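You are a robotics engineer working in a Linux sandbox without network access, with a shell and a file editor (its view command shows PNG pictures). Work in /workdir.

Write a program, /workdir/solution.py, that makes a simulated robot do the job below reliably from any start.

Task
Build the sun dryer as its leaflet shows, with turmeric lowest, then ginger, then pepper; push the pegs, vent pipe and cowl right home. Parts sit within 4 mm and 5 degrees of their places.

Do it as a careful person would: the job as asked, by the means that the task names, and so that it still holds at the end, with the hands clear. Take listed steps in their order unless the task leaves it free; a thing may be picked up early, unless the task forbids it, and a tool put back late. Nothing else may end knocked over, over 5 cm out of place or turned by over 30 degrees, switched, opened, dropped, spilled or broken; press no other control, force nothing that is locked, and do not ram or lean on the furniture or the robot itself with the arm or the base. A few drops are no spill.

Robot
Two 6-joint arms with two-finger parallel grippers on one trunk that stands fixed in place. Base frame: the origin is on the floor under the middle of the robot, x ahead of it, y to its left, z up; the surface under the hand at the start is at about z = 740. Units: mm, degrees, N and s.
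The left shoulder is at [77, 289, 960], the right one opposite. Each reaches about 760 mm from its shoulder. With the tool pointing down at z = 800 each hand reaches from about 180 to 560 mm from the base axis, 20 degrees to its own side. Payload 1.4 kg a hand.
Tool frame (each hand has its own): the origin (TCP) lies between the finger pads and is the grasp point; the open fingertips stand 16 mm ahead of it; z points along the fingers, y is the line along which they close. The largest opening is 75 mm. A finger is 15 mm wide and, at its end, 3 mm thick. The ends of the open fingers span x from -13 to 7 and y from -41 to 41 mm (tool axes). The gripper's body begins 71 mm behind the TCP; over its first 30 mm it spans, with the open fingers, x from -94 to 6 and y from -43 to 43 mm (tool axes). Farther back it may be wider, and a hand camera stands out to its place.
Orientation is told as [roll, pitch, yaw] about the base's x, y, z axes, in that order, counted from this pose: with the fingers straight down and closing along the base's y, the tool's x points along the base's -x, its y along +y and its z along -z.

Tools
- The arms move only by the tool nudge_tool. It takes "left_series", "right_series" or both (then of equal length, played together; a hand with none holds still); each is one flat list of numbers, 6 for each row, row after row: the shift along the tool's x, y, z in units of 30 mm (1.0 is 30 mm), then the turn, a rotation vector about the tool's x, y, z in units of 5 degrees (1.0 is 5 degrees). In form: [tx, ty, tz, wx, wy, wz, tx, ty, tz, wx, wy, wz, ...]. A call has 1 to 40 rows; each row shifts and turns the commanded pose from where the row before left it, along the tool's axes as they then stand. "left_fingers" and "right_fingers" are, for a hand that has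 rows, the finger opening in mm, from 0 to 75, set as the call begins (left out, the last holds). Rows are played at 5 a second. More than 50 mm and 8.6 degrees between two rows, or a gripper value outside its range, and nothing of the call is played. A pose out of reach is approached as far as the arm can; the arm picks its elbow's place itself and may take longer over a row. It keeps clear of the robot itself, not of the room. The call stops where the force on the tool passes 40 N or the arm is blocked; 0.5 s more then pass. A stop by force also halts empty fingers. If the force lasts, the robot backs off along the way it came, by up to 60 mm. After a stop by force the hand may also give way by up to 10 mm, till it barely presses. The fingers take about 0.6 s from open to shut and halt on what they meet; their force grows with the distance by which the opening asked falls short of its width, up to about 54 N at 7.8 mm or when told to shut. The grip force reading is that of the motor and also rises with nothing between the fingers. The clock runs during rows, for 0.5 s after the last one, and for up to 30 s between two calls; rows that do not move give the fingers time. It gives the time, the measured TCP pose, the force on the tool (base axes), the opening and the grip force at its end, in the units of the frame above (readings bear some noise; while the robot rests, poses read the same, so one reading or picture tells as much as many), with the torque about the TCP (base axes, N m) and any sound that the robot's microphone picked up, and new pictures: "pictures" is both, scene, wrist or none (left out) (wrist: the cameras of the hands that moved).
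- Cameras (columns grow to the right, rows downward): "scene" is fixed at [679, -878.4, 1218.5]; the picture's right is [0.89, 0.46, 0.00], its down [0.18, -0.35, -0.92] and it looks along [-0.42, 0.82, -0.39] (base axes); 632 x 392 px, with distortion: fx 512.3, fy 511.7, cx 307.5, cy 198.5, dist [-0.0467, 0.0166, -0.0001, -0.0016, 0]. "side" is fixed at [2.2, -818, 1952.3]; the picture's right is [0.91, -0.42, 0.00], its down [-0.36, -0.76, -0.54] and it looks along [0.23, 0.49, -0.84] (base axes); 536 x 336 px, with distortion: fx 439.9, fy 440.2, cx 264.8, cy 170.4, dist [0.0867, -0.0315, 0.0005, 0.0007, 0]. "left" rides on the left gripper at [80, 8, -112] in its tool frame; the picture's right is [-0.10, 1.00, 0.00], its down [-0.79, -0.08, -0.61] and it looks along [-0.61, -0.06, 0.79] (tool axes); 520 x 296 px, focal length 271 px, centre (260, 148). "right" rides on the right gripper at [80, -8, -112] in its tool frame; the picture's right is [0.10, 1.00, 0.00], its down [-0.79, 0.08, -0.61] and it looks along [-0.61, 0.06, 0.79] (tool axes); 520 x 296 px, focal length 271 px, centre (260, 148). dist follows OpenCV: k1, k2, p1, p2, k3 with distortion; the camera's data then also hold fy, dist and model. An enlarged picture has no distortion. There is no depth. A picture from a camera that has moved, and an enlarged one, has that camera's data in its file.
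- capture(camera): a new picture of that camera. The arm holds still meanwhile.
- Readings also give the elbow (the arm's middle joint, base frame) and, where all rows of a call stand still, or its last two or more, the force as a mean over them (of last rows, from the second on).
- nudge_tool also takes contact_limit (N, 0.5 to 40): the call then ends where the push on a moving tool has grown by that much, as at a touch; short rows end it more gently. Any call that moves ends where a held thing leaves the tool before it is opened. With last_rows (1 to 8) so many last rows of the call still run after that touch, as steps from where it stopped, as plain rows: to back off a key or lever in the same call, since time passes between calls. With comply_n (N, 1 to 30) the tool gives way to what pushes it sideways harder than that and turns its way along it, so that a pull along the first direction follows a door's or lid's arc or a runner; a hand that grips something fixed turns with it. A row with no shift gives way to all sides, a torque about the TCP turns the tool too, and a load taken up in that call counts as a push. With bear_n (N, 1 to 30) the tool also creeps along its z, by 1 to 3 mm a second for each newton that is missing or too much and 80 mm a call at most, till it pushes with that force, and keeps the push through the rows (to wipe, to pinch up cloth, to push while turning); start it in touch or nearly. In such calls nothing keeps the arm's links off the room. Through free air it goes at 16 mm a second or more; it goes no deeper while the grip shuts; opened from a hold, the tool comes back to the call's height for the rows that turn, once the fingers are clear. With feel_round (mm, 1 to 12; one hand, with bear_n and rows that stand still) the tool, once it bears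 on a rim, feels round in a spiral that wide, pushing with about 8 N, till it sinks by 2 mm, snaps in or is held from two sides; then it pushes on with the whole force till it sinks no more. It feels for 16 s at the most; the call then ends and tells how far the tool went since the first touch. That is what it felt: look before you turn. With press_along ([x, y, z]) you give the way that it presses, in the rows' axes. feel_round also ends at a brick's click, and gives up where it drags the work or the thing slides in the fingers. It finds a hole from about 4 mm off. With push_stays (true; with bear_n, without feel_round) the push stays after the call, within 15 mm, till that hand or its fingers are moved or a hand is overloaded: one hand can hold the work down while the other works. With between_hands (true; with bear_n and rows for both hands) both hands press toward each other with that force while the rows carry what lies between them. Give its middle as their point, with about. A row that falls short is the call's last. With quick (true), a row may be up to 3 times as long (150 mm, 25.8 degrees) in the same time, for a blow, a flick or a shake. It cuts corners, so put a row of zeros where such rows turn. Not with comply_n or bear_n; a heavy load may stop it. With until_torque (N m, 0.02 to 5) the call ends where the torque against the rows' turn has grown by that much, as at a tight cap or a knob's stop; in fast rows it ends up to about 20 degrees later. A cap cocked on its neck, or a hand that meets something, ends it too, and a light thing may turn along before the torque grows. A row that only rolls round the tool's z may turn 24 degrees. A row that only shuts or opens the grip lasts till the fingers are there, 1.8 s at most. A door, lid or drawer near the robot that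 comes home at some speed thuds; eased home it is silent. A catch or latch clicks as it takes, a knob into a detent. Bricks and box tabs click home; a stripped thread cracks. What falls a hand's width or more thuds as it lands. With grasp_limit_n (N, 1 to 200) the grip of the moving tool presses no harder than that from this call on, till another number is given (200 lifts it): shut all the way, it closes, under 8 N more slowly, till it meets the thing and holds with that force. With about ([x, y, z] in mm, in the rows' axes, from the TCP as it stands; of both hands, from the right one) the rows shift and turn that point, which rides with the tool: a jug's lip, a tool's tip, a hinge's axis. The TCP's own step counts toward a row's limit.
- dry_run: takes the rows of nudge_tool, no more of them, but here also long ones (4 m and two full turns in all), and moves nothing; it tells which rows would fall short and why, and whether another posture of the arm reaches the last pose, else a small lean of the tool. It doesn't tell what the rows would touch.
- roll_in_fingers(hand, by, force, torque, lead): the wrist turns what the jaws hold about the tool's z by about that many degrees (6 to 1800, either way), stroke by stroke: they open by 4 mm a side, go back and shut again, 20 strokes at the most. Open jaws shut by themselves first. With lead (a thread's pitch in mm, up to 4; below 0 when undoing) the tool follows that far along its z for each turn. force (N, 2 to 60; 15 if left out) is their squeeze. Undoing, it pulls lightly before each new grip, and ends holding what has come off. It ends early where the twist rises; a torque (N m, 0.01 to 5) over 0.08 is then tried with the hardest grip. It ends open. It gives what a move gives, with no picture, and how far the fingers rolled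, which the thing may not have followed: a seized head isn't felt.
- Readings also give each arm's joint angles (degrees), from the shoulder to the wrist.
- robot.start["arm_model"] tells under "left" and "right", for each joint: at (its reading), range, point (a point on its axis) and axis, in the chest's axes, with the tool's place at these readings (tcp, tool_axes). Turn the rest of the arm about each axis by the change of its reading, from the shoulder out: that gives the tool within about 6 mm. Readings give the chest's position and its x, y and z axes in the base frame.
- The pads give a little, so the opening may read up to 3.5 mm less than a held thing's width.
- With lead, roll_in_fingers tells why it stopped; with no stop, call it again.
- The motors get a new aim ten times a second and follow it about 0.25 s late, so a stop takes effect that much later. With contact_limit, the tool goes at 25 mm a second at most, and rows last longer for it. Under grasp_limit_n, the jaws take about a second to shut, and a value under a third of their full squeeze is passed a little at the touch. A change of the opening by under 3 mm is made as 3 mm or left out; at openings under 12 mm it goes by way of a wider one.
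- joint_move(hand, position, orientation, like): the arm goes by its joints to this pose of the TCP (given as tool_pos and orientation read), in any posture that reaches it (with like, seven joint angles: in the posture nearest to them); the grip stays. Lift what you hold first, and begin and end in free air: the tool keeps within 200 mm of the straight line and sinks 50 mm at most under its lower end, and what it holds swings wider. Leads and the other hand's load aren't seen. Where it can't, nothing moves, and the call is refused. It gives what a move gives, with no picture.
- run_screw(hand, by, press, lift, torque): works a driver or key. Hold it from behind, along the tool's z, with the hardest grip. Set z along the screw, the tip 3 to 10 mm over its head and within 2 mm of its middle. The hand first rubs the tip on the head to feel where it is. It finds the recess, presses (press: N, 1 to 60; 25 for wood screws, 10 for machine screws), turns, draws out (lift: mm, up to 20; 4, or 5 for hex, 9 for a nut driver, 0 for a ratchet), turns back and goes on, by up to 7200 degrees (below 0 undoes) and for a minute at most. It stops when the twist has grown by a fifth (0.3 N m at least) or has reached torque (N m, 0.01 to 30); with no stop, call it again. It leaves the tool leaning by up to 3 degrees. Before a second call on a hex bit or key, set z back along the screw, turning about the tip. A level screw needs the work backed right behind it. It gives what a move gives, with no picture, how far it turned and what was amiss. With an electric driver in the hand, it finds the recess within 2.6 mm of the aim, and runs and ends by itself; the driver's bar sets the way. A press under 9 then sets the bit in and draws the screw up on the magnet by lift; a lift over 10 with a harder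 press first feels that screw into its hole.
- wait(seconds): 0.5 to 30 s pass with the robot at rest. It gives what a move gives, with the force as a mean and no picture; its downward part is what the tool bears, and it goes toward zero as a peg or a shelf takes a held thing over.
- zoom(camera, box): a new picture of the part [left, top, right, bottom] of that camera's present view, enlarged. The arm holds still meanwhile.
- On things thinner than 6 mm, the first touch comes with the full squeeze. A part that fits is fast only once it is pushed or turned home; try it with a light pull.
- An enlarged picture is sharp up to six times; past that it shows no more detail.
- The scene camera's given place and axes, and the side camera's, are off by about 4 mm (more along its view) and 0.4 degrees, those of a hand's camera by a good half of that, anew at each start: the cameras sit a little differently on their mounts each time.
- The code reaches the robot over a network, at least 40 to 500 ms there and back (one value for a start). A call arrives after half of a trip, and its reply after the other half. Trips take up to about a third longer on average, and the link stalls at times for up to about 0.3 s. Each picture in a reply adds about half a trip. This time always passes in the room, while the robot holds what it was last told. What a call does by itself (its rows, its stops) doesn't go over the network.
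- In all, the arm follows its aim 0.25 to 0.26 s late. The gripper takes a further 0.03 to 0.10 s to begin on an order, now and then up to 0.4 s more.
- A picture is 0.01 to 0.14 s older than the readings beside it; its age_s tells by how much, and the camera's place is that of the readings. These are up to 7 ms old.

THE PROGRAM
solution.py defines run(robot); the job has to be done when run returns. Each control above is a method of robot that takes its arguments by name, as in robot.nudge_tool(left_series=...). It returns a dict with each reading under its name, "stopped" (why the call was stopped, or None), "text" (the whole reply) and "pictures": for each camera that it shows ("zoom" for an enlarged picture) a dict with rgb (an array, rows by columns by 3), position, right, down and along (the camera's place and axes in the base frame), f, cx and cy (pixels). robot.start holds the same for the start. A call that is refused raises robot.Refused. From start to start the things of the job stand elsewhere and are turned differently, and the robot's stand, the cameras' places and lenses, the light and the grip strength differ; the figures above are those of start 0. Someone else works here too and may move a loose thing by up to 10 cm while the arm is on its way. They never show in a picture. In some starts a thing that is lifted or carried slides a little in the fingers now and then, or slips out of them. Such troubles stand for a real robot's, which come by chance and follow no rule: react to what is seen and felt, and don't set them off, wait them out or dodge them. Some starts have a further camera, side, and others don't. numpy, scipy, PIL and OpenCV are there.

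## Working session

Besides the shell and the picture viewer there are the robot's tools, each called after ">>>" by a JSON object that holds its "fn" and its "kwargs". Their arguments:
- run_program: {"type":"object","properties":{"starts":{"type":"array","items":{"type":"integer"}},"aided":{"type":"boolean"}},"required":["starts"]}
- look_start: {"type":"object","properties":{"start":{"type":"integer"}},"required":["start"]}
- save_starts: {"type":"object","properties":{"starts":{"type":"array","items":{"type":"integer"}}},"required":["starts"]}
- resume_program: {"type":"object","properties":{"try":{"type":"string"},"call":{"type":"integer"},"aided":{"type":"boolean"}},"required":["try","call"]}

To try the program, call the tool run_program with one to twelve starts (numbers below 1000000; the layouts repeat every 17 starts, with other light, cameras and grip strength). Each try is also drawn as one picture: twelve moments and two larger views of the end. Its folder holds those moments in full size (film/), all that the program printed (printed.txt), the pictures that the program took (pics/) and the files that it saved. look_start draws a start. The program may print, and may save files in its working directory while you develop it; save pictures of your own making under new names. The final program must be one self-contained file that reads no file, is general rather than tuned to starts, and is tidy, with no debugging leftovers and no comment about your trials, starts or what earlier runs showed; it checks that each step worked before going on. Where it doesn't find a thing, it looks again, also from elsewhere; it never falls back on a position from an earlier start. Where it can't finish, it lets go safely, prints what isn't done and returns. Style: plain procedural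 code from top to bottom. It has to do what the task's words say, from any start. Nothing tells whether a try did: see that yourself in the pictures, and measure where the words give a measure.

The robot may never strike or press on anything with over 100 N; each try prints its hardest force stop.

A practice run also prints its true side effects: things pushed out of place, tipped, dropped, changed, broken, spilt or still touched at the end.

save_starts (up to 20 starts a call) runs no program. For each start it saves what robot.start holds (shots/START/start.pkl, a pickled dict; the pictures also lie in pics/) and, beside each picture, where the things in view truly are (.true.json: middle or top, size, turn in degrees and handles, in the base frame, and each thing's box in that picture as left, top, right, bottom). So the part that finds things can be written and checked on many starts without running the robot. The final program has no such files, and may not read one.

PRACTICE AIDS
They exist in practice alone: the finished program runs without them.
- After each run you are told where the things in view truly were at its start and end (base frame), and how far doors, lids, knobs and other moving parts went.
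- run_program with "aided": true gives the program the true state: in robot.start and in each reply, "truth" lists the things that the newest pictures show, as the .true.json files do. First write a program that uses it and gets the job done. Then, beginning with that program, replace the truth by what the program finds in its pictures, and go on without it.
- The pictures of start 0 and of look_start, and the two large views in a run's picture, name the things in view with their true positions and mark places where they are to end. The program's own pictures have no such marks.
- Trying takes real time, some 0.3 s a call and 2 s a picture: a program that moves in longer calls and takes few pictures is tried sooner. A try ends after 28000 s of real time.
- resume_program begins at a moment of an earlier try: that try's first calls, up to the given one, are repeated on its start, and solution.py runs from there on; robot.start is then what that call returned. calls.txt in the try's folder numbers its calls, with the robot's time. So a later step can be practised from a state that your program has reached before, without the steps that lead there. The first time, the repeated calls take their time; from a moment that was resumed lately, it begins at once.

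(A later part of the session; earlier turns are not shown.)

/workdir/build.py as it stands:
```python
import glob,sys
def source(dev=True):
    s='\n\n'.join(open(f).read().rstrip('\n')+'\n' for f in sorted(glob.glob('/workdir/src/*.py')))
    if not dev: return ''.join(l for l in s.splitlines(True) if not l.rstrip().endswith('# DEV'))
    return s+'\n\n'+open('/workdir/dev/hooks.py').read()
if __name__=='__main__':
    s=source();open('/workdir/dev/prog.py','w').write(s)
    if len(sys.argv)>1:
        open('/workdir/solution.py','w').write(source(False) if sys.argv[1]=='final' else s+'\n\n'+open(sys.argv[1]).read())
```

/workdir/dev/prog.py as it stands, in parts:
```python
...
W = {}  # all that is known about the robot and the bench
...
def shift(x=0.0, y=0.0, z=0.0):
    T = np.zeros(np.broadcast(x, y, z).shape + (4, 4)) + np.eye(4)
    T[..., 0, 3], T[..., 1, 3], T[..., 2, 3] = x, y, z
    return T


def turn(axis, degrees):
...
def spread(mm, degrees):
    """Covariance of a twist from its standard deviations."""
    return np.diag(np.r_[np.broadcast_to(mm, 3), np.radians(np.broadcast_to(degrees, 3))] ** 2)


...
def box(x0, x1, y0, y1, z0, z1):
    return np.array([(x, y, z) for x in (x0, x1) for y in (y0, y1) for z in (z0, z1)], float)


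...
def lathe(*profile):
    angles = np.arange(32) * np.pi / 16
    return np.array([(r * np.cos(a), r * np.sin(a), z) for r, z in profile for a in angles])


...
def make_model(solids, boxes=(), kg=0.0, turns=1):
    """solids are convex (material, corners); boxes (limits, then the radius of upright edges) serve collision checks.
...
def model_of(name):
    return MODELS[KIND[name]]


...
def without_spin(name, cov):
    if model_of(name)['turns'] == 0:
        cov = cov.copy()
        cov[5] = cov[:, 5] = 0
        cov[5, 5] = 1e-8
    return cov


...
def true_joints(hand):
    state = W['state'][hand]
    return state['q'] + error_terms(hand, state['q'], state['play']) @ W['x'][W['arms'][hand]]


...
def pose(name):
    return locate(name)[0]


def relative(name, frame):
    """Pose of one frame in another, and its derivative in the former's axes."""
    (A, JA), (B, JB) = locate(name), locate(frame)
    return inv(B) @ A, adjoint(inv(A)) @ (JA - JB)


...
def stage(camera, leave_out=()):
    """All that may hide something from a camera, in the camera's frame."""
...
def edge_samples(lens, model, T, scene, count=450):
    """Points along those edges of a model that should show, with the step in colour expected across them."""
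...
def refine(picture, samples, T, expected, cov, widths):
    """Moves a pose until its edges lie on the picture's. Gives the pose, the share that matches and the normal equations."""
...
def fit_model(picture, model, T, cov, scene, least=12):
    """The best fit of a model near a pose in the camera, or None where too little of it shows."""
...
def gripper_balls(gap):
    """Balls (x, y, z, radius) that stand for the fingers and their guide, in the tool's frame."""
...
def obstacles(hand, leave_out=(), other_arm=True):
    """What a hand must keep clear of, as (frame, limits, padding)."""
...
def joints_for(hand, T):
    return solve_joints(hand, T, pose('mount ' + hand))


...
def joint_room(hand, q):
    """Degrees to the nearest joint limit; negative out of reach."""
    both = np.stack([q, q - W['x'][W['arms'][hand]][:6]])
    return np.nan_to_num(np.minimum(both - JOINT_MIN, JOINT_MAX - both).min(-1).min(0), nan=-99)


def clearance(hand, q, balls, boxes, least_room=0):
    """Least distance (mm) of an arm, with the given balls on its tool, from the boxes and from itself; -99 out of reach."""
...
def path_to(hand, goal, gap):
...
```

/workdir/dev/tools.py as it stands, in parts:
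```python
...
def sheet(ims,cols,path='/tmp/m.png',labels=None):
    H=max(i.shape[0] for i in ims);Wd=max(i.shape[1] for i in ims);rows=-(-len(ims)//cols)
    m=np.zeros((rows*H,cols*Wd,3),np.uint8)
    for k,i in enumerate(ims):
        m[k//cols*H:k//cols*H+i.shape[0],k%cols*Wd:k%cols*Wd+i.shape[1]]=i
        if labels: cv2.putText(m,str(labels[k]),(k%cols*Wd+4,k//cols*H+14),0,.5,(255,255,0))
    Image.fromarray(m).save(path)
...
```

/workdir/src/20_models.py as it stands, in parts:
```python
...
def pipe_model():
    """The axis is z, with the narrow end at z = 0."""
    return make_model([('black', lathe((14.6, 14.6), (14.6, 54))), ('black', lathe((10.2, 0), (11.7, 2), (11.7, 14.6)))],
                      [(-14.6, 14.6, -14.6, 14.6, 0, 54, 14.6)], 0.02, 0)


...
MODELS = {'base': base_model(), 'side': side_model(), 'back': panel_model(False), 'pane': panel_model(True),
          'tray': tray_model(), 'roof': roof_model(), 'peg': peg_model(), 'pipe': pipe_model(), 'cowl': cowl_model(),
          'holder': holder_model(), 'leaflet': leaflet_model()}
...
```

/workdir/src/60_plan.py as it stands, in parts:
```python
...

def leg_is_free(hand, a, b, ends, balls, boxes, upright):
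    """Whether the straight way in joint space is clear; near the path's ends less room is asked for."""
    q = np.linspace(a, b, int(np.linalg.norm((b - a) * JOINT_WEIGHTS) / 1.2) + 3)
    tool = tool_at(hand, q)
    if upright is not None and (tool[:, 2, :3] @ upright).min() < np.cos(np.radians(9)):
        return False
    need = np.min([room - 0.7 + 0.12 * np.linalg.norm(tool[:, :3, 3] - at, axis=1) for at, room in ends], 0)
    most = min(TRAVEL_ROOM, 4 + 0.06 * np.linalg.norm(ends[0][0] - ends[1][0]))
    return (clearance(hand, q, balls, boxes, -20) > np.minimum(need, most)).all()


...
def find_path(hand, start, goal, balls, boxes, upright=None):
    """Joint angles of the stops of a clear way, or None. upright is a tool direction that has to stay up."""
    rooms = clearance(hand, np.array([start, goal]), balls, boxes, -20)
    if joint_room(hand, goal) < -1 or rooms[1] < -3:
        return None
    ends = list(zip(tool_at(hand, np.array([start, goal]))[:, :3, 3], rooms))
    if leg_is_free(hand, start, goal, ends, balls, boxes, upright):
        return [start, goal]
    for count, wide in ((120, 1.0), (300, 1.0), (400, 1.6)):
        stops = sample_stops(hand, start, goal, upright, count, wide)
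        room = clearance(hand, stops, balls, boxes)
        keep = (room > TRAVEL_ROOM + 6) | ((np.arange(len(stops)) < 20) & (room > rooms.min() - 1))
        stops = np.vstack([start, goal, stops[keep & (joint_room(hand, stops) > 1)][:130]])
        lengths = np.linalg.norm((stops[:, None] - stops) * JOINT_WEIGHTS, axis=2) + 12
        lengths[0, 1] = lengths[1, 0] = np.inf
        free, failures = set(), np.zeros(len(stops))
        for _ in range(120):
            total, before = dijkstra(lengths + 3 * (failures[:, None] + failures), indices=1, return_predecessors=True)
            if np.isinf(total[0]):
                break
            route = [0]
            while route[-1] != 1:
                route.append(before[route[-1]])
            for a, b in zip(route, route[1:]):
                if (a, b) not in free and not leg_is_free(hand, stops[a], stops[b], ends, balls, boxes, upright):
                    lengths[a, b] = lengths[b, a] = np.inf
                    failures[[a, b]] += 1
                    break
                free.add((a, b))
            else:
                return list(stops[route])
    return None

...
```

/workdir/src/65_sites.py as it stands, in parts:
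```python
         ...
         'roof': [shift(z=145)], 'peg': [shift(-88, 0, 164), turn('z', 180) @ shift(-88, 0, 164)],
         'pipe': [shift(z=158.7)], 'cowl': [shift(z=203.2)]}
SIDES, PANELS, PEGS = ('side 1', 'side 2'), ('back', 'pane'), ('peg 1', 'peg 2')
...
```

```bash
cd /workdir && grep -n -E "SETBACK|PLAN|place|grip|result|held misfit|checkpoint" runs/024_start31/log.txt | cut -c1-170 | head -70
```

```text
182:PLAN peg 2 left 30.16 None [ -10.     -0.     14.5  -180.01    0.      0.  ]
183:== checkpoint peg 2 call 33 cpu 18 wall 91
196:  place peg 2 [0.8] (np.float64(0.21604413158037883), np.float64(0.4415020879160396))
203:  place peg 2 [0.85] (np.float64(0.19845555053077601), np.float64(0.1713957298252263))
212:  before grip [ 0.44  0.73  0.04 -0.04  0.22 -0.1 ]
222:  grip peg 2 [0.8  0.99] slid [ 0.43  0.16 -1.31 -1.15  1.72  0.14]
231:  grip peg 2 [0.94 0.8 ] slid [-0.13  0.02 -0.05 -1.13 -0.48  0.08]
241:  grip peg 2 [0.94 0.79] slid [-0.26 -0.01  0.38 -1.17 -0.51  0.08]
244:== checkpoint hover peg 2 call 54 cpu 19 wall 134
257:  grip peg 2 [0.85 0.81] slid [-0.21  0.09  0.37 -0.67 -0.33 -0.02]
259:  held misfit 0.42 0.51
270:  result peg 2 [0.82 0.78] (np.float64(0.054724936023263934), np.float64(0.23061693779381706))
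272:PLAN pipe left 32.07 None [  8.69   2.33  40.    11.78 -89.45  11.78]
273:== checkpoint pipe call 63 cpu 20 wall 145
284:  place pipe [0.35] (np.float64(1.782210975014397e-14), np.float64(0.0))
285:SETBACK pipe the pipe was not where it had been seen
411:PLAN pipe left 32.79 None [  8.69   2.33  40.    11.78 -89.45  11.78]
412:== checkpoint pipe call 99 cpu 23 wall 204
424:  place pipe [0.34] (np.float64(1.783388298441435e-14), np.float64(0.0))
425:SETBACK pipe the pipe was not where it had been seen
551:PLAN pipe left 34.59 None [   8.69    2.33   40.    119.28   15.7  -119.28]
552:== checkpoint pipe call 135 cpu 27 wall 263
564:  place pipe [0.29] (np.float64(1.7807237029805188e-14), np.float64(0.0))
565:SETBACK pipe the pipe was not where it had been seen
691:PLAN side 1 right 7.39 base [  -0.     -3.44  126.91 -107.29  107.29   33.83]
692:== checkpoint side 1 call 171 cpu 29 wall 318
705:  place side 1 [0.9] (np.float64(0.2752760045682993), np.float64(0.14970178373955895))
718:  place side 1 [0.9] (np.float64(0.25201960565656284), np.float64(0.05277026161947229))
726:  before grip [ 0.03  0.81 -0.15 -0.22  0.06  0.02]
737:  grip side 1 [0.8  0.79] slid [-0.08  0.16  0.32 -0.46 -0.09  0.04]
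746:  grip side 1 [0.92 0.76] slid [ 1.35  0.17  2.65 -0.31 -0.26 -0.03]
760:  grip side 1 [0.84 0.77] slid [ 1.47  0.21  3.16 -0.27 -0.24 -0.08]
763:== checkpoint hover side 1 call 196 cpu 30 wall 344
794:  grip side 1 [0.9  0.81] slid [ 1.51  0.24  2.85 -0.15 -0.14 -0.17]
796:  held misfit 0.27 0.36
809:  result side 1 [0.89 0.89] (np.float64(0.5955330325747659), np.float64(0.2347417958201373))
812:PLAN side 2 right 6.28 base [  0.     3.   127.2  110.41 110.41 -29.58]
813:== checkpoint side 2 call 215 cpu 31 wall 360
828:  place side 2 [0.9] (np.float64(0.14539836498956174), np.float64(0.1258589812149073))
830:SETBACK side 2 no clear way was found
951:PLAN side 2 right 6.29 base [  0.     3.44 126.91 107.29 107.29 -33.83]
952:== checkpoint side 2 call 253 cpu 34 wall 419
965:  place side 2 [0.89] (np.float64(0.24482364748733396), np.float64(0.14285267727654058))
967:SETBACK side 2 no clear way was found
1088:PLAN side 2 right 6.47 base [  0.     2.54 127.44 113.45 113.45 -25.15]
1089:== checkpoint side 2 call 289 cpu 38 wall 472
1102:  place side 2 [0.9] (np.float64(0.39426633332337707), np.float64(0.11198938959643139))
1104:SETBACK side 2 no clear way was found
1225:PLAN side 2 right 6.48 base [  0.     3.86 126.6  104.1  104.1  -37.89]
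1226:== checkpoint side 2 call 325 cpu 42 wall 524
1239:  place side 2 [0.91] (np.float64(0.5493784421677638), np.float64(0.2971559309932889))
1241:SETBACK side 2 no clear way was found
1362:PLAN side 2 right 6.47 base [  0.     3.86 126.6  104.1  104.1  -37.89]
1363:== checkpoint side 2 call 361 cpu 46 wall 578
1376:  place side 2 [0.89] (np.float64(0.3629604819736826), np.float64(0.11869940462965047))
1378:SETBACK side 2 no clear way was found
1499:PLAN side 2 right 6.32 base [  0.     3.   127.2  110.41 110.41 -29.58]
1500:== checkpoint side 2 call 397 cpu 50 wall 641
1513:  place side 2 [0.89] (np.float64(0.3357997697469398), np.float64(0.09301327540164767))
1515:SETBACK side 2 no clear way was found
1636:PLAN side 2 right 6.31 base [  0.     3.   127.2  110.41 110.41 -29.58]
1637:== checkpoint side 2 call 433 cpu 54 wall 698
1650:  place side 2 [0.9] (np.float64(0.1880189730556964), np.float64(0.0660399383963914))
1652:SETBACK side 2 no clear way was found
1773:PLAN side 2 right 6.47 base [  0.     2.54 127.44 113.45 113.45 -25.15]
1774:== checkpoint side 2 call 469 cpu 58 wall 759
1787:  place side 2 [0.91] (np.float64(0.2692143752524066), np.float64(0.17886666642754712))
1789:SETBACK side 2 no clear way was found
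1910:== checkpoint end call 505 cpu 62 wall 811
```

```bash
cd /workdir && grep -n -E "SETBACK|PLAN|place|grip|result|held misfit|checkpoint" runs/024_start27/log.txt | cut -c1-170 | head -50; ls runs/024_start27 runs/024_start31
```

```text
190:PLAN peg 1 left 27.46 None [ -10.     -0.     14.5  -180.01    0.      0.  ]
191:== checkpoint peg 1 call 33 cpu 17 wall 93
202:  place peg 1 [0.77] (np.float64(0.3803655350559347), np.float64(0.3216734257511389))
209:  place peg 1 [0.82] (np.float64(0.21106000625359428), np.float64(0.1720856490786628))
213:  before grip [-0.22  0.26  0.27 -0.02 -0.12  0.19]
225:  grip peg 1 [0.84 0.75] slid [-0.09  0.1  -0.04 -0.4  -0.05  0.05]
235:  grip peg 1 [0.85 0.74] slid [-0.09  0.05 -0.45 -0.79  0.08 -0.06]
247:  grip peg 1 [0.85 0.74] slid [-0.27 -0.02 -0.16 -0.71  0.3  -0.13]
250:== checkpoint hover peg 1 call 50 cpu 17 wall 131
276:  grip peg 1 [0.78 0.74] slid [-0.28 -0.02  0.11 -0.21  0.73 -0.01]
278:  held misfit 1.20 0.78
290:  result peg 1 [0.8 0.8] (np.float64(1.2722649487443085), np.float64(0.09582125031570368))
292:PLAN peg 2 left 29.29 None [ -11.     -0.     14.46 -179.84    0.     -7.85]
293:== checkpoint peg 2 call 63 cpu 19 wall 148
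306:  place peg 2 [0.8] (np.float64(0.37130270304567), np.float64(0.1719066048454662))
313:  place peg 2 [0.83] (np.float64(0.14015604012668678), np.float64(0.1280939538250413))
317:  before grip [ 0.47 -0.38  0.02  0.25  0.13 -0.06]
327:  grip peg 2 [0.76 0.82] slid [-0.49 -0.12  0.53 -0.77  0.86  0.01]
335:  grip peg 2 [0.85 0.76] slid [ 0.28 -0.19  0.15 -0.93 -0.64 -0.05]
345:  grip peg 2 [0.77 0.76] slid [ 0.37 -0.22 -0.01 -0.9  -0.82 -0.03]
348:== checkpoint hover peg 2 call 80 cpu 19 wall 171
367:  grip peg 2 [0.2  0.86] slid [-0.53 -0.41  2.19 -1.31 -3.65 -0.32]
369:  held misfit 3.12 2.78
387:  result peg 2 [0.72 0.8 ] (np.float64(0.5018406339697539), np.float64(0.4165488214339288))
389:PLAN side 1 right 16.25 None [  -0.     -4.24  126.24 -100.85  100.85   41.77]
390:== checkpoint side 1 call 89 cpu 21 wall 181
403:  place side 1 [0.9] (np.float64(0.5315593852114485), np.float64(0.25104768523795323))
405:SETBACK side 1 no clear way was found
531:PLAN side 1 right 16.71 None [  -0.     -4.24  126.24 -100.85  100.85   41.77]
532:== checkpoint side 1 call 126 cpu 25 wall 245
544:  place side 1 [0.89] (np.float64(0.24231072324762215), np.float64(0.2011205893996034))
546:SETBACK side 1 no clear way was found
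672:PLAN side 1 right 16.07 None [  -0.     -4.24  126.24 -100.85  100.85   41.77]
673:== checkpoint side 1 call 162 cpu 30 wall 302
685:  place side 1 [0.89] (np.float64(0.225094169229279), np.float64(0.1357811285310772))
687:SETBACK side 1 no clear way was found
813:PLAN side 1 right 19.19 None [  -0.     -4.24  126.24 -100.85  100.85   41.77]
814:== checkpoint side 1 call 198 cpu 34 wall 359
826:  place side 1 [0.9] (np.float64(0.22171678740170161), np.float64(0.13425803520368237))
828:SETBACK side 1 no clear way was found
954:PLAN side 1 right 15.95 None [  -0.     -4.24  126.24 -100.85  100.85   41.77]
955:== checkpoint side 1 call 234 cpu 39 wall 418
967:  place side 1 [0.91] (np.float64(0.16510657599695894), np.float64(0.11054575939356925))
969:SETBACK side 1 no clear way was found
1095:PLAN side 1 right 16.77 None [  -0.     -4.24  126.24 -100.85  100.85   41.77]
1096:== checkpoint side 1 call 270 cpu 44 wall 476
1108:  place side 1 [0.9] (np.float64(0.16082115096680843), np.float64(0.08093295747224082))
1110:SETBACK side 1 no clear way was found
1236:PLAN side 1 right 17.76 None [ -0.    -4.6  125.86 -97.53  97.53  45.48]
1237:== checkpoint side 1 call 306 cpu 48 wall 531
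runs/024_start27:
calls.txt
ck_0033_peg1.pkl
ck_0050_hoverpeg1.pkl
ck_0063_peg2.pkl
ck_0080_hoverpeg2.pkl
ck_0089_side1.pkl
ck_0126_side1.pkl
ck_0162_side1.pkl
ck_0198_side1.pkl
ck_0234_side1.pkl
ck_0270_side1.pkl
ck_0306_side1.pkl
ck_0342_side1.pkl
ck_0378_end.pkl
film
film.png
log.txt
pics
printed.txt
snap
solution.py
survey_done.pkl

runs/024_start31:
calls.txt
ck_0033_peg2.pkl
ck_0054_hoverpeg2.pkl
ck_0063_pipe.pkl
ck_0099_pipe.pkl
ck_0135_pipe.pkl
ck_0171_side1.pkl
ck_0196_hoverside1.pkl
ck_0215_side2.pkl
ck_0253_side2.pkl
ck_0289_side2.pkl
ck_0325_side2.pkl
ck_0361_side2.pkl
ck_0397_side2.pkl
ck_0433_side2.pkl
ck_0469_side2.pkl
ck_0505_end.pkl
film
film.png
log.txt
pics
printed.txt
snap
solution.py
survey_done.pkl
```

```bash
cd /workdir && sed -n 812,832p runs/024_start31/log.txt | cut -c1-220
cat > dev/t_x.py <<'E'
from tools import *
import prog
d,p,n=pickle.load(open('/workdir/runs/024_start31/snap/'+sys.argv[1]+'.pkl','rb'));W.update(d)
plan=W['grip'];hand=plan['hand'];name='side 2'
goal=joints_for(hand,shift(z=18)@pose(name)@plan['poses']);start=true_joints(hand)
balls=gripper_balls(W['state'][hand]['gap']);boxes=obstacles(hand,[None])
print(W['state'][hand]['gap'],start,goal,joint_room(hand,goal))
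print(clearance(hand,np.linspace(start,goal,15),balls,boxes,-20))
print(path_to(hand,goal,0))
E
ls runs/024_start31/snap | sort -n | tr '\n' ' ' | cut -c1-900
```

```text
PLAN side 2 right 6.28 base [  0.     3.   127.2  110.41 110.41 -29.58]
== checkpoint side 2 call 215 cpu 31 wall 360
  [216] 472s nudge_tool right n3 22.9mm pos[420.0, 89.0, 951.9] F[3.8, 4.8, 0.7] gap29.6 g0.0 right_fingers=30.0
  [217] 477s nudge_tool right n22 388.3mm pos[455.2, -279.6, 952.0] F[3.2, 0.9, 0.6] gap29.6 g0.1 right_fingers=30.0
  [218] 478s nudge_tool right n3 17.8mm pos[456.7, -279.8, 937.0] F[-1.0, 0.5, 2.0] gap29.6 g0.0 right_fingers=30.0
  [219] 478s capture camera=right
    snap 219
      fit right f271 holder m0.87 n107 w0.5 d1.0mm 0.1deg
      fit right f271 pane m0.96 n212 w0.6 d0.7mm 0.1deg
      fit right f271 back m0.96 n154 w0.5 d0.3mm 0.1deg
      fit right f271 base m0.98 n62 w0.5 d1.0mm 0.0deg
      fit right f271 pipe m0.47 n39 w0.4 d0.7mm 0.1deg
      fit right f271 leaflet m0.86 n404 w0.3 d0.4mm 0.3deg
  [220] 478s zoom camera=right box=[127, 0, 422, 168]
    snap 220
      fit right f478 side 2 m0.90 n120 w1.4 d0.3mm 0.1deg
  place side 2 [0.9] (np.float64(0.14539836498956174), np.float64(0.1258589812149073))
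    truth side 2 in base [-269.32  -84.79   91.35] est [-276.06  -76.29   91.26] yaw 94.00 est 93.60 tilt 0 [752.0, 912.0] [26.0, 140.0, 160.0]
SETBACK side 2 no clear way was found
  lead [0. 0. 0. 0. 0. 0.]
  [221] 483s nudge_tool right n7 42.5mm pos[457.2, -280.6, 976.3] F[-2.9, 0.2, -2.6] gap29.6 g0.0 contact_limit=20
33.pkl 33b.pkl 33bb.pkl 33bbb.pkl 33bbbb.pkl 33bbbbb.pkl 33bbbbbb.pkl 33bbbbbbb.pkl 33bbbbbbbb.pkl 33bbbbbbbbb.pkl 33bbbbbbbbbb.pkl 33bbbbbbbbbbb.pkl 33bbbbbbbbbbbb.pkl 33bbbbbbbbbbbbb.pkl 33bbbbbbbbbbbbbb.pkl 35.pkl 36.pkl 38.pkl 47.pkl 47b.pkl 51.pkl 51b.pkl 54.pkl 54b.pkl 58.pkl 58b.pkl 63.pkl 63b.pkl 65.pkl 66.pkl 99.pkl 99b.pkl 99bb.pkl 99bbb.pkl 99bbbb.pkl 99bbbbb.pkl 99bbbbbb.pkl 99bbbbbbb.pkl 99bbbbbbbb.pkl 99bbbbbbbbb.pkl 99bbbbbbbbbb.pkl 99bbbbbbbbbbb.pkl 99bbbbbbbbbbbb.pkl 99bbbbbbbbbbbbb.pkl 99bbbbbbbbbbbbbb.pkl 101.pkl 102.pkl 135.pkl 135b.pkl 135bb.pkl 135bbb.pkl 135bbbb.pkl 135bbbbb.pkl 135bbbbbb.pkl 135bbbbbbb.pkl 135bbbbbbbb.pkl 135bbbbbbbbb.pkl 135bbbbbbbbbb.pkl 135bbbbbbbbbbb.pkl 135bbbbbbbbbbbb.pkl 135bbbbbbbbbbbbb.pkl 135bbbbbbbbbbbbbb.pkl 137.pkl 138.pkl 171.pkl 171b.pkl 171bb.pkl 171bbb.pkl 171bbbb.pkl 171bbbbb.pkl 171bbbbbb.pkl 171bbbbbbb.pkl 171bbbbbbbb.pkl 171bb
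```

```bash
cd /workdir && python3 dev/t_x.py 220
```

```text
29.6 [  2.65  11.05 105.45  34.18  89.41  -0.88] [  2.78  20.31 102.79  27.78  89.62  -0.59] 59.73427567415145
[16.06 13.19 10.5   8.2   6.88  6.74  6.74  6.74  6.74  6.75  6.75  6.76  6.77  6.79  6.8 ]
None
```

```bash
cd /workdir && python3 - <<'E'
import re
p='src/60_plan.py';s=open(p).read()
s=s.replace('''def leg_is_free(hand, a, b, ends, balls, boxes, upright):
    """Whether the straight way in joint space is clear; near the path's ends less room is asked for."""''','''def leg_is_free(hand, a, b, ends, balls, boxes, upright, narrow):
    """Whether the straight way in joint space is clear; within narrow (mm) of the path's ends, their own room will do."""''')
s=s.replace('''    need = np.min([room - 0.7 + 0.12 * np.linalg.norm(tool[:, :3, 3] - at, axis=1) for at, room in ends], 0)
''','''    need = np.min([room - 0.7 + 0.12 * np.maximum(np.linalg.norm(tool[:, :3, 3] - at, axis=1) - narrow, 0) for at, room in ends], 0)
''')
s=s.replace('''    if leg_is_free(hand, start, goal, ends, balls, boxes, upright):
        return [start, goal]
    for count, wide in ((120, 1.0), (300, 1.0), (400, 1.6)):''','''    if leg_is_free(hand, start, goal, ends, balls, boxes, upright, 80 * (np.linalg.norm(ends[0][0] - ends[1][0]) < 80)):
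        return [start, goal]
    for count, wide, narrow in ((120, 1.0, 0), (300, 1.0, 40), (400, 1.6, 90)):''')
s=s.replace("not leg_is_free(hand, stops[a], stops[b], ends, balls, boxes, upright):","not leg_is_free(hand, stops[a], stops[b], ends, balls, boxes, upright, narrow):")
open(p,'w').write(s)
E
python3 build.py; python3 dev/t_x.py 220; cat dev/t_snap.py; python3 dev/t_snap.py 024_start31 66 66r 138 138r
```

```text
29.6 [  2.65  11.05 105.45  34.18  89.41  -0.88] [  2.78  20.31 102.79  27.78  89.62  -0.59] 59.73427567415145
[16.06 13.19 10.5   8.2   6.88  6.74  6.74  6.74  6.74  6.75  6.75  6.76  6.77  6.79  6.8 ]
[array([  2.65,  11.05, 105.45,  34.18,  89.41,  -0.88]), array([  2.78,  20.31, 102.79,  27.78,  89.62,  -0.59])]
from tools import *
run=sys.argv[1];ims=[];lab=[]
for k in sys.argv[2:]:
    raw=k.endswith('r');k=k.rstrip('r')
    d,pic,names=pickle.load(open(f'/workdir/runs/{run}/snap/{k}.pkl','rb'));W.clear();W.update(d)
    s=620/pic['rgb'].shape[1]
    ims.append(cv2.resize((255*(pic['rgb']/255.)**.7).astype(np.uint8),None,fx=s,fy=s,interpolation=cv2.INTER_CUBIC) if raw else overlay(pic,None,s,.7));lab.append(k)
sheet(ims,2,labels=lab)
```

View /tmp/m.png

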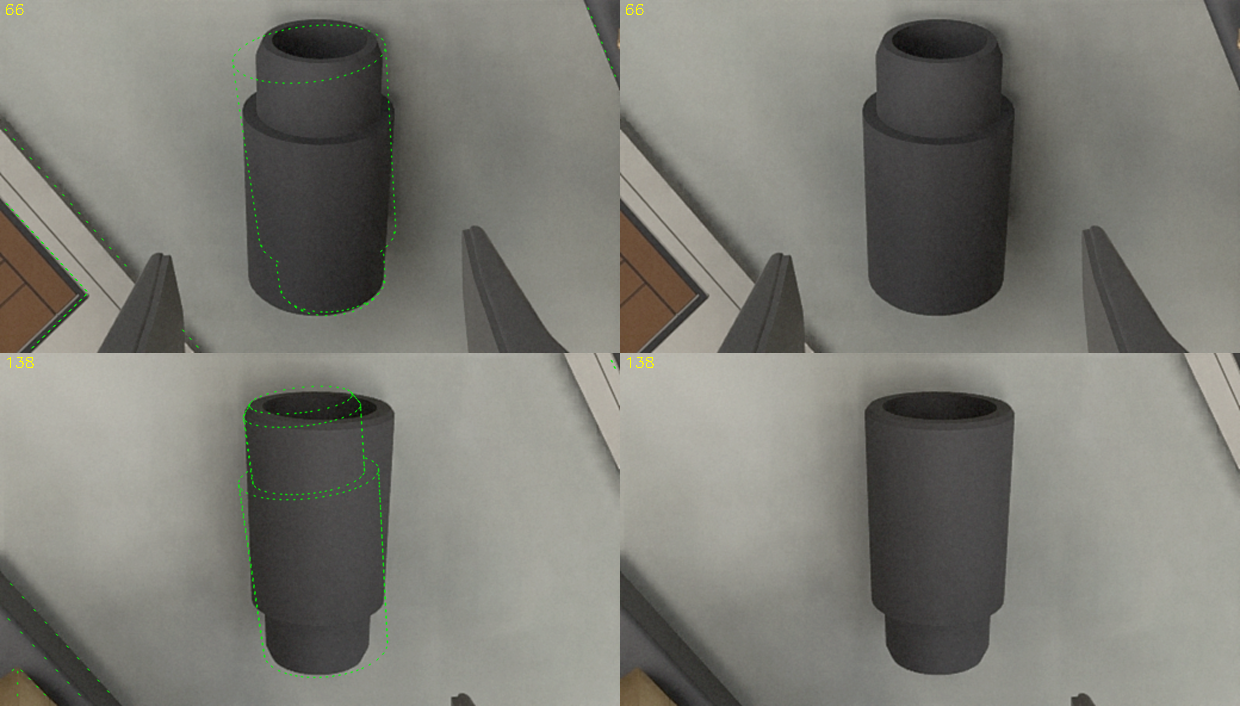

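```bash
cd /workdir && cat > dev/t_geo.py <<'E'
from tools import *
from scipy.optimize import minimize
def load(run,k):
    d,pic,names=pickle.load(open(f'/workdir/runs/{run}/snap/{k}.pkl','rb'));return d,pic
def prep(items,name,flip=None,mm=3,deg=4):
    out=[]
    for run,k in items:
        d,pic=load(run,k);W.clear();W.update(d)
        T=relative(name,pic['eye'])[0]
        if flip is not None: T=T@flip
        sc=stage(pic['camera'],[name]);cov=without_spin(name,spread(mm,deg))
        f=fit_model(pic,model_of(name),T,cov,sc);out.append(dict(pic=pic,T=f['pose'],sc=sc,cov=cov,k=k));print(k,f['match'])
    return out
def score(L,model,keep=False):
    ms=[]
    for e in L:
        T=e['T']
        for w in ((2.5,2,1.6,1.4),(1.4,1.2,1.2)):
            S=edge_samples(e['pic'],model,T,e['sc']);f=refine(e['pic'],S,T,e['T'],e['cov'],w);T=f['pose']
        ms.append(f['match'])
        if keep: e['T']=T
    return np.array(ms)
def draw(L,model,gam=.6,cols=2):
    ims=[]
    for e in L:
        pic=e['pic'];s=620/pic['rgb'].shape[1]
        img=cv2.resize((255*(pic['rgb']/255.)**gam).astype(np.uint8),None,fx=s,fy=s,interpolation=cv2.INTER_CUBIC)
        S=edge_samples(pic,model,e['T'],e['sc'])
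        for u in S['uv']: cv2.circle(img,tuple(int(round(v)) for v in((u+.5)*s-.5)*16),8,(0,255,0),-1,cv2.LINE_AA,4)
        ims.append(img)
    sheet(ims,cols,labels=[e['k'] for e in L])
def tune(L,factory,p,step=.4,rounds=4,fixed=()):
    p=dict(p);best=score(L,factory(**p),True).mean()
    for r in range(rounds):
        for k in p:
            if k in fixed: continue
            for sg in(1,-1):
                n=0
                while n<8:
                    q=dict(p);q[k]=round(p[k]+sg*step,2);v=score(L,factory(**q)).mean()
                    if v<=best+1e-4: break
                    p,best=q,v;n+=1
        best=score(L,factory(**p),True).mean();step/=1.6;print(round(best,3),p)
    return p
E
cat > dev/t_pipe.py <<'E'
from t_geo import *
L=prep([('024_start31',k) for k in(66,102,138)],'pipe',shift(z=54)@turn('y',180))
def F(R=14.6,r=11.7,h=14.6,r0=10.4,c=4,b0=8.6,b1=11.4,R1=14,c1=1,H=54):
    return make_model([('black',lathe((R,h),(R,H-c1),(R1,H))),('black',lathe((r0,0),(r,c),(r,h))),('hole',lathe((b0,-.05),(b0,1))),('hole',lathe((b1,H-1),(b1,H+.05)))])
p=tune(L,F,dict(R=14.6,r=11.7,h=14.6,r0=10.4,c=4,b0=8.6,b1=11.4,R1=14,c1=1,H=54),fixed=('H',))
print(score(L,F(**p),True));draw(L,F(**p))
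E
time python3 dev/t_pipe.py
```

```text
66 0.7966160722541102
102 0.8087934153962892
138 0.8388116676452603
0.961 {'R': 15.0, 'r': 12.1, 'h': 13.8, 'r0': 10.4, 'c': 3.6, 'b0': 9.0, 'b1': 11.4, 'R1': 14, 'c1': 1, 'H': 54}
0.972 {'R': 14.75, 'r': 12.1, 'h': 13.8, 'r0': 10.4, 'c': 3.6, 'b0': 9.0, 'b1': 11.65, 'R1': 14, 'c1': 0.75, 'H': 54}
0.972 {'R': 14.75, 'r': 12.1, 'h': 13.8, 'r0': 10.4, 'c': 3.6, 'b0': 9.0, 'b1': 11.65, 'R1': 14, 'c1': 0.75, 'H': 54}
0.975 {'R': 14.65, 'r': 12.1, 'h': 13.7, 'r0': 10.4, 'c': 3.5, 'b0': 8.8, 'b1': 11.55, 'R1': 14, 'c1': 0.75, 'H': 54}
[0.97 0.97 0.98]
real	0m7.524s
user	0m7.252s
sys	0m0.116s
```

View /tmp/m.png

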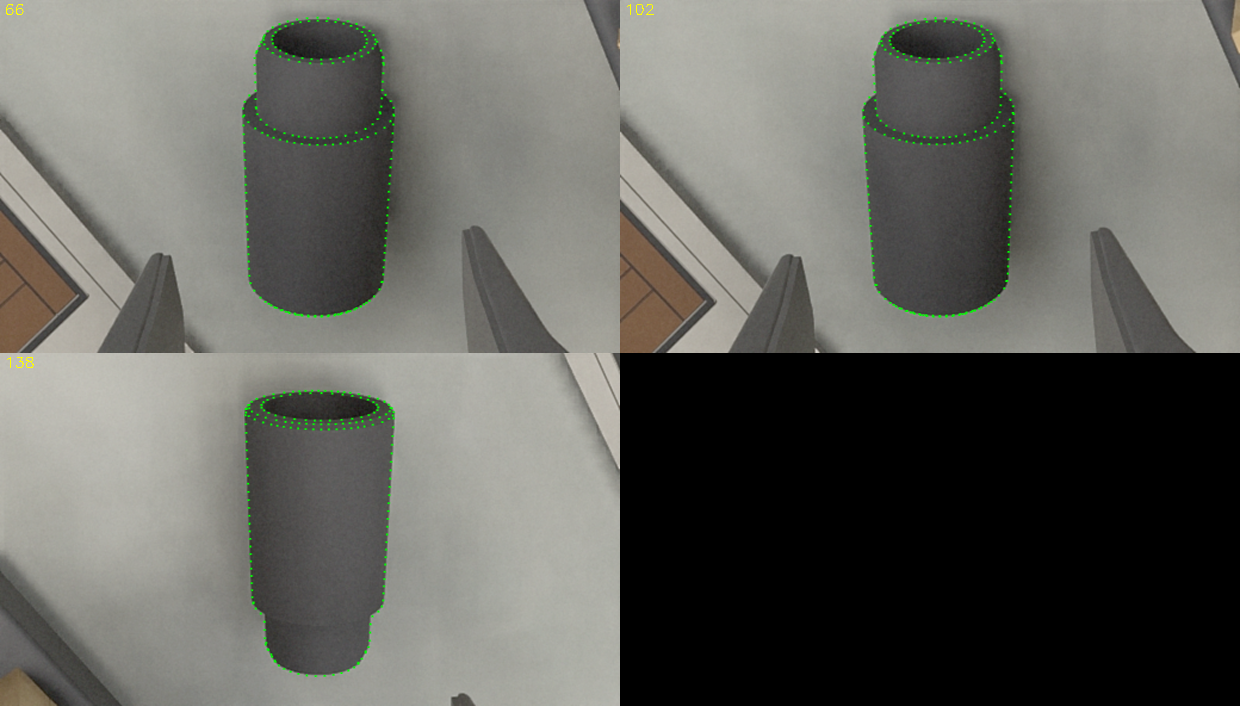

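```bash
cd /workdir && python3 - <<'E'
p='src/20_models.py';s=open(p).read()
s=s.replace('''    return make_model([('black', lathe((14.6, 14.6), (14.6, 54))), ('black', lathe((10.2, 0), (11.7, 2), (11.7, 14.6)))],
                      [(-14.6, 14.6, -14.6, 14.6, 0, 54, 14.6)], 0.02, 0)''','''    solids = [('black', lathe((14.6, 13.9), (14.6, 53.2), (13.9, 54))), ('black', lathe((10.4, 0), (12, 3.6), (12, 13.9))),
              ('hole', lathe((8.9, -0.05), (8.9, 1))), ('hole', lathe((11.5, 53), (11.5, 54.05)))]
    return make_model(solids, [(-14.6, 14.6, -14.6, 14.6, 0, 54, 14.6)], 0.02, 0)''')
open(p,'w').write(s)
p='src/65_sites.py';s=open(p).read()
s=s.replace("'pipe': [shift(z=158.7)]","'pipe': [shift(z=159)]")
open(p,'w').write(s)
E
python3 build.py
grep -E "fit (left|right) f[0-9]+ peg" -B1 runs/024_start31/log.txt runs/024_start27/log.txt | grep -v "f271" | grep -E -A1 "snap" | grep -v '^--' | paste - - | grep "fit" | cut -c1-150 | head -20
cat > dev/t_peg.py <<'E'
from t_geo import *
L=prep([('024_start31',k) for k in(36,38,'47')]+[('024_start27',k) for k in()],'peg 2',None,1,1)
draw(L,MODELS['peg'],.5)
E
python3 dev/t_peg.py
```

```text
runs/024_start31/log.txt-    snap 36	runs/024_start31/log.txt:      fit left f933 peg 2 m0.80 n413 w2.7 d1.3mm 0.5deg
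runs/024_start31/log.txt-    snap 38	runs/024_start31/log.txt:      fit left f795 peg 2 m0.85 n438 w3.2 d1.3mm 0.3deg
runs/024_start31/log.txt-    snap 47b	runs/024_start31/log.txt:      fit left f746 peg 2 m0.80 n354 w5.4 d1.3mm 2.0deg
runs/024_start31/log.txt-    snap 63b	runs/024_start31/log.txt:      fit left f863 peg 2 m0.82 n423 w16.1 d0.6mm 0.3deg
runs/024_start27/log.txt:      fit left f910 peg 1 m0.77 n404 w2.6 d1.2mm 0.4deg	runs/024_start27/log.txt-    snap 38
runs/024_start27/log.txt:      fit left f787 peg 1 m0.82 n436 w3.1 d1.7mm 0.2deg	runs/024_start27/log.txt-    snap 44b
runs/024_start27/log.txt:      fit left f730 peg 1 m0.73 n356 w5.5 d1.1mm 3.1deg	runs/024_start27/log.txt-    snap 66
runs/024_start27/log.txt:      fit left f922 peg 2 m0.80 n406 w2.5 d0.6mm 0.2deg	runs/024_start27/log.txt-    snap 68
runs/024_start27/log.txt:      fit left f795 peg 2 m0.83 n419 w3.0 d1.4mm 0.1deg	runs/024_start27/log.txt-    snap 74b
runs/024_start27/log.txt:      fit left f730 peg 2 m0.76 n324 w5.4 d0.8mm 3.7deg	runs/024_start27/log.txt-    snap 126bbbbbbbbbbbbbb
36 0.892901148386672
38 0.8536527615955113
47 0.8032302468956499
```

View /tmp/m.png

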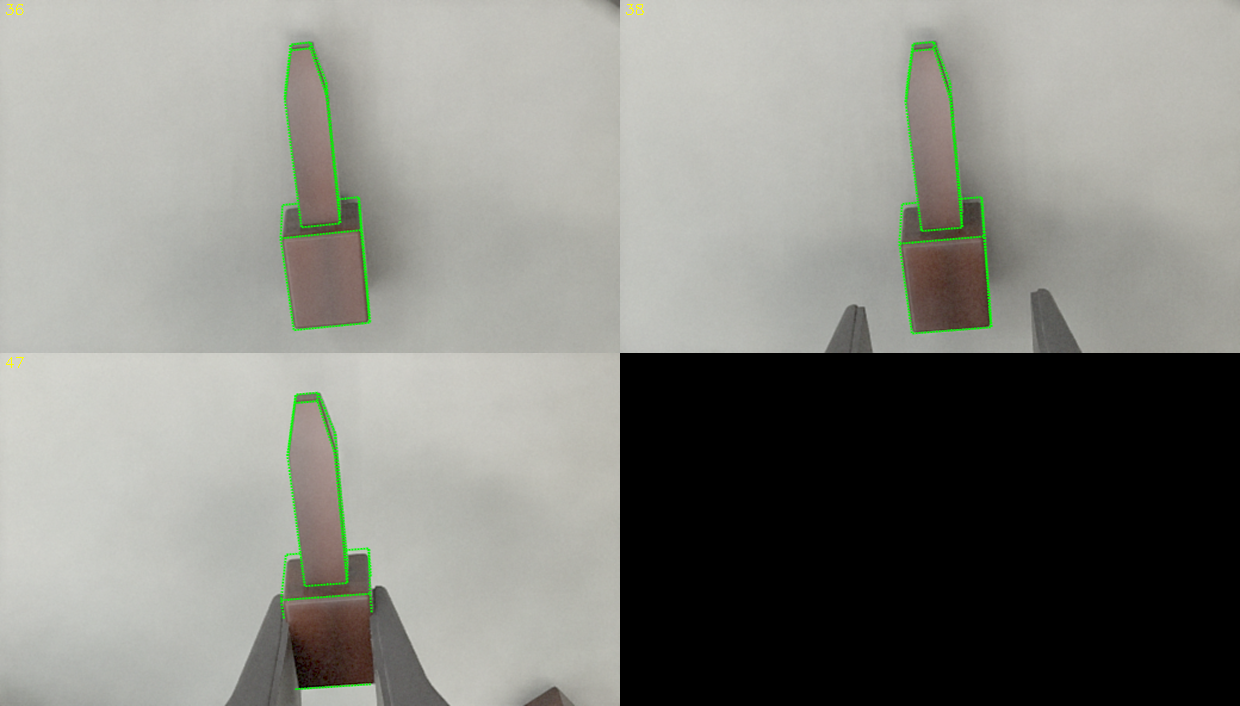

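```bash
cd /workdir && cat > dev/t_peg.py <<'E'
from t_geo import *
L=prep([('024_start31',k) for k in(36,38,'47','63')]+[('024_start27',k) for k in(66,68,'74')],'peg 2',None,1,1)
def F(c=.6,w=7,l=18,s=3.4,a=22,b=29,t=1.6):
    head=np.vstack([box(-l,0,-w+c,w-c,-w+c,w-c),box(-l+c,-c,-w,w,-w+c,w-c),box(-l+c,-c,-w+c,w-c,-w,w)]) if c>0 else box(-l,0,-w,w,-w,w)
    return make_model([('peg',head),('peg',np.vstack([box(0,a,-s,s,-s,s),box(b-.01,b,-t,t,-t,t)]))])
for c in(0,.6):
  p=tune(L,F,dict(c=c,w=7,l=18,s=3.4,a=22,b=29,t=1.6),.25,3,fixed=('c',)*(c==0))
  print(score(L,F(**p),True))
draw(L[:4],F(**p),.5)
E
python3 dev/t_peg.py
```

```text
36 0.892901148386672
38 0.8536527615955113
47 0.8032302468956499
63 0.8298388189095277
66 0.8445565111704593
68 0.8376739229179081
74 0.7625947411146952
0.949 {'c': 0, 'w': 6.75, 'l': 17.5, 's': 3.4, 'a': 22.25, 'b': 29.5, 't': 1.6}
0.948 {'c': 0, 'w': 6.75, 'l': 17.5, 's': 3.4, 'a': 22.25, 'b': 29.5, 't': 1.6}
0.953 {'c': 0, 'w': 6.85, 'l': 17.5, 's': 3.3, 'a': 22.35, 'b': 29.5, 't': 1.9}
[0.96 0.95 0.94 0.96 0.98 0.95 0.94]
0.94 {'c': 0.35, 'w': 6.75, 'l': 17.75, 's': 3.4, 'a': 22, 'b': 29, 't': 1.6}
0.951 {'c': 0.19, 'w': 6.75, 'l': 17.59, 's': 3.4, 'a': 21.84, 'b': 29.16, 't': 1.76}
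0.953 {'c': 0.09, 'w': 6.75, 'l': 17.49, 's': 3.3, 'a': 21.84, 'b': 29.16, 't': 1.76}
[0.97 0.96 0.9  0.97 0.98 0.95 0.94]
```

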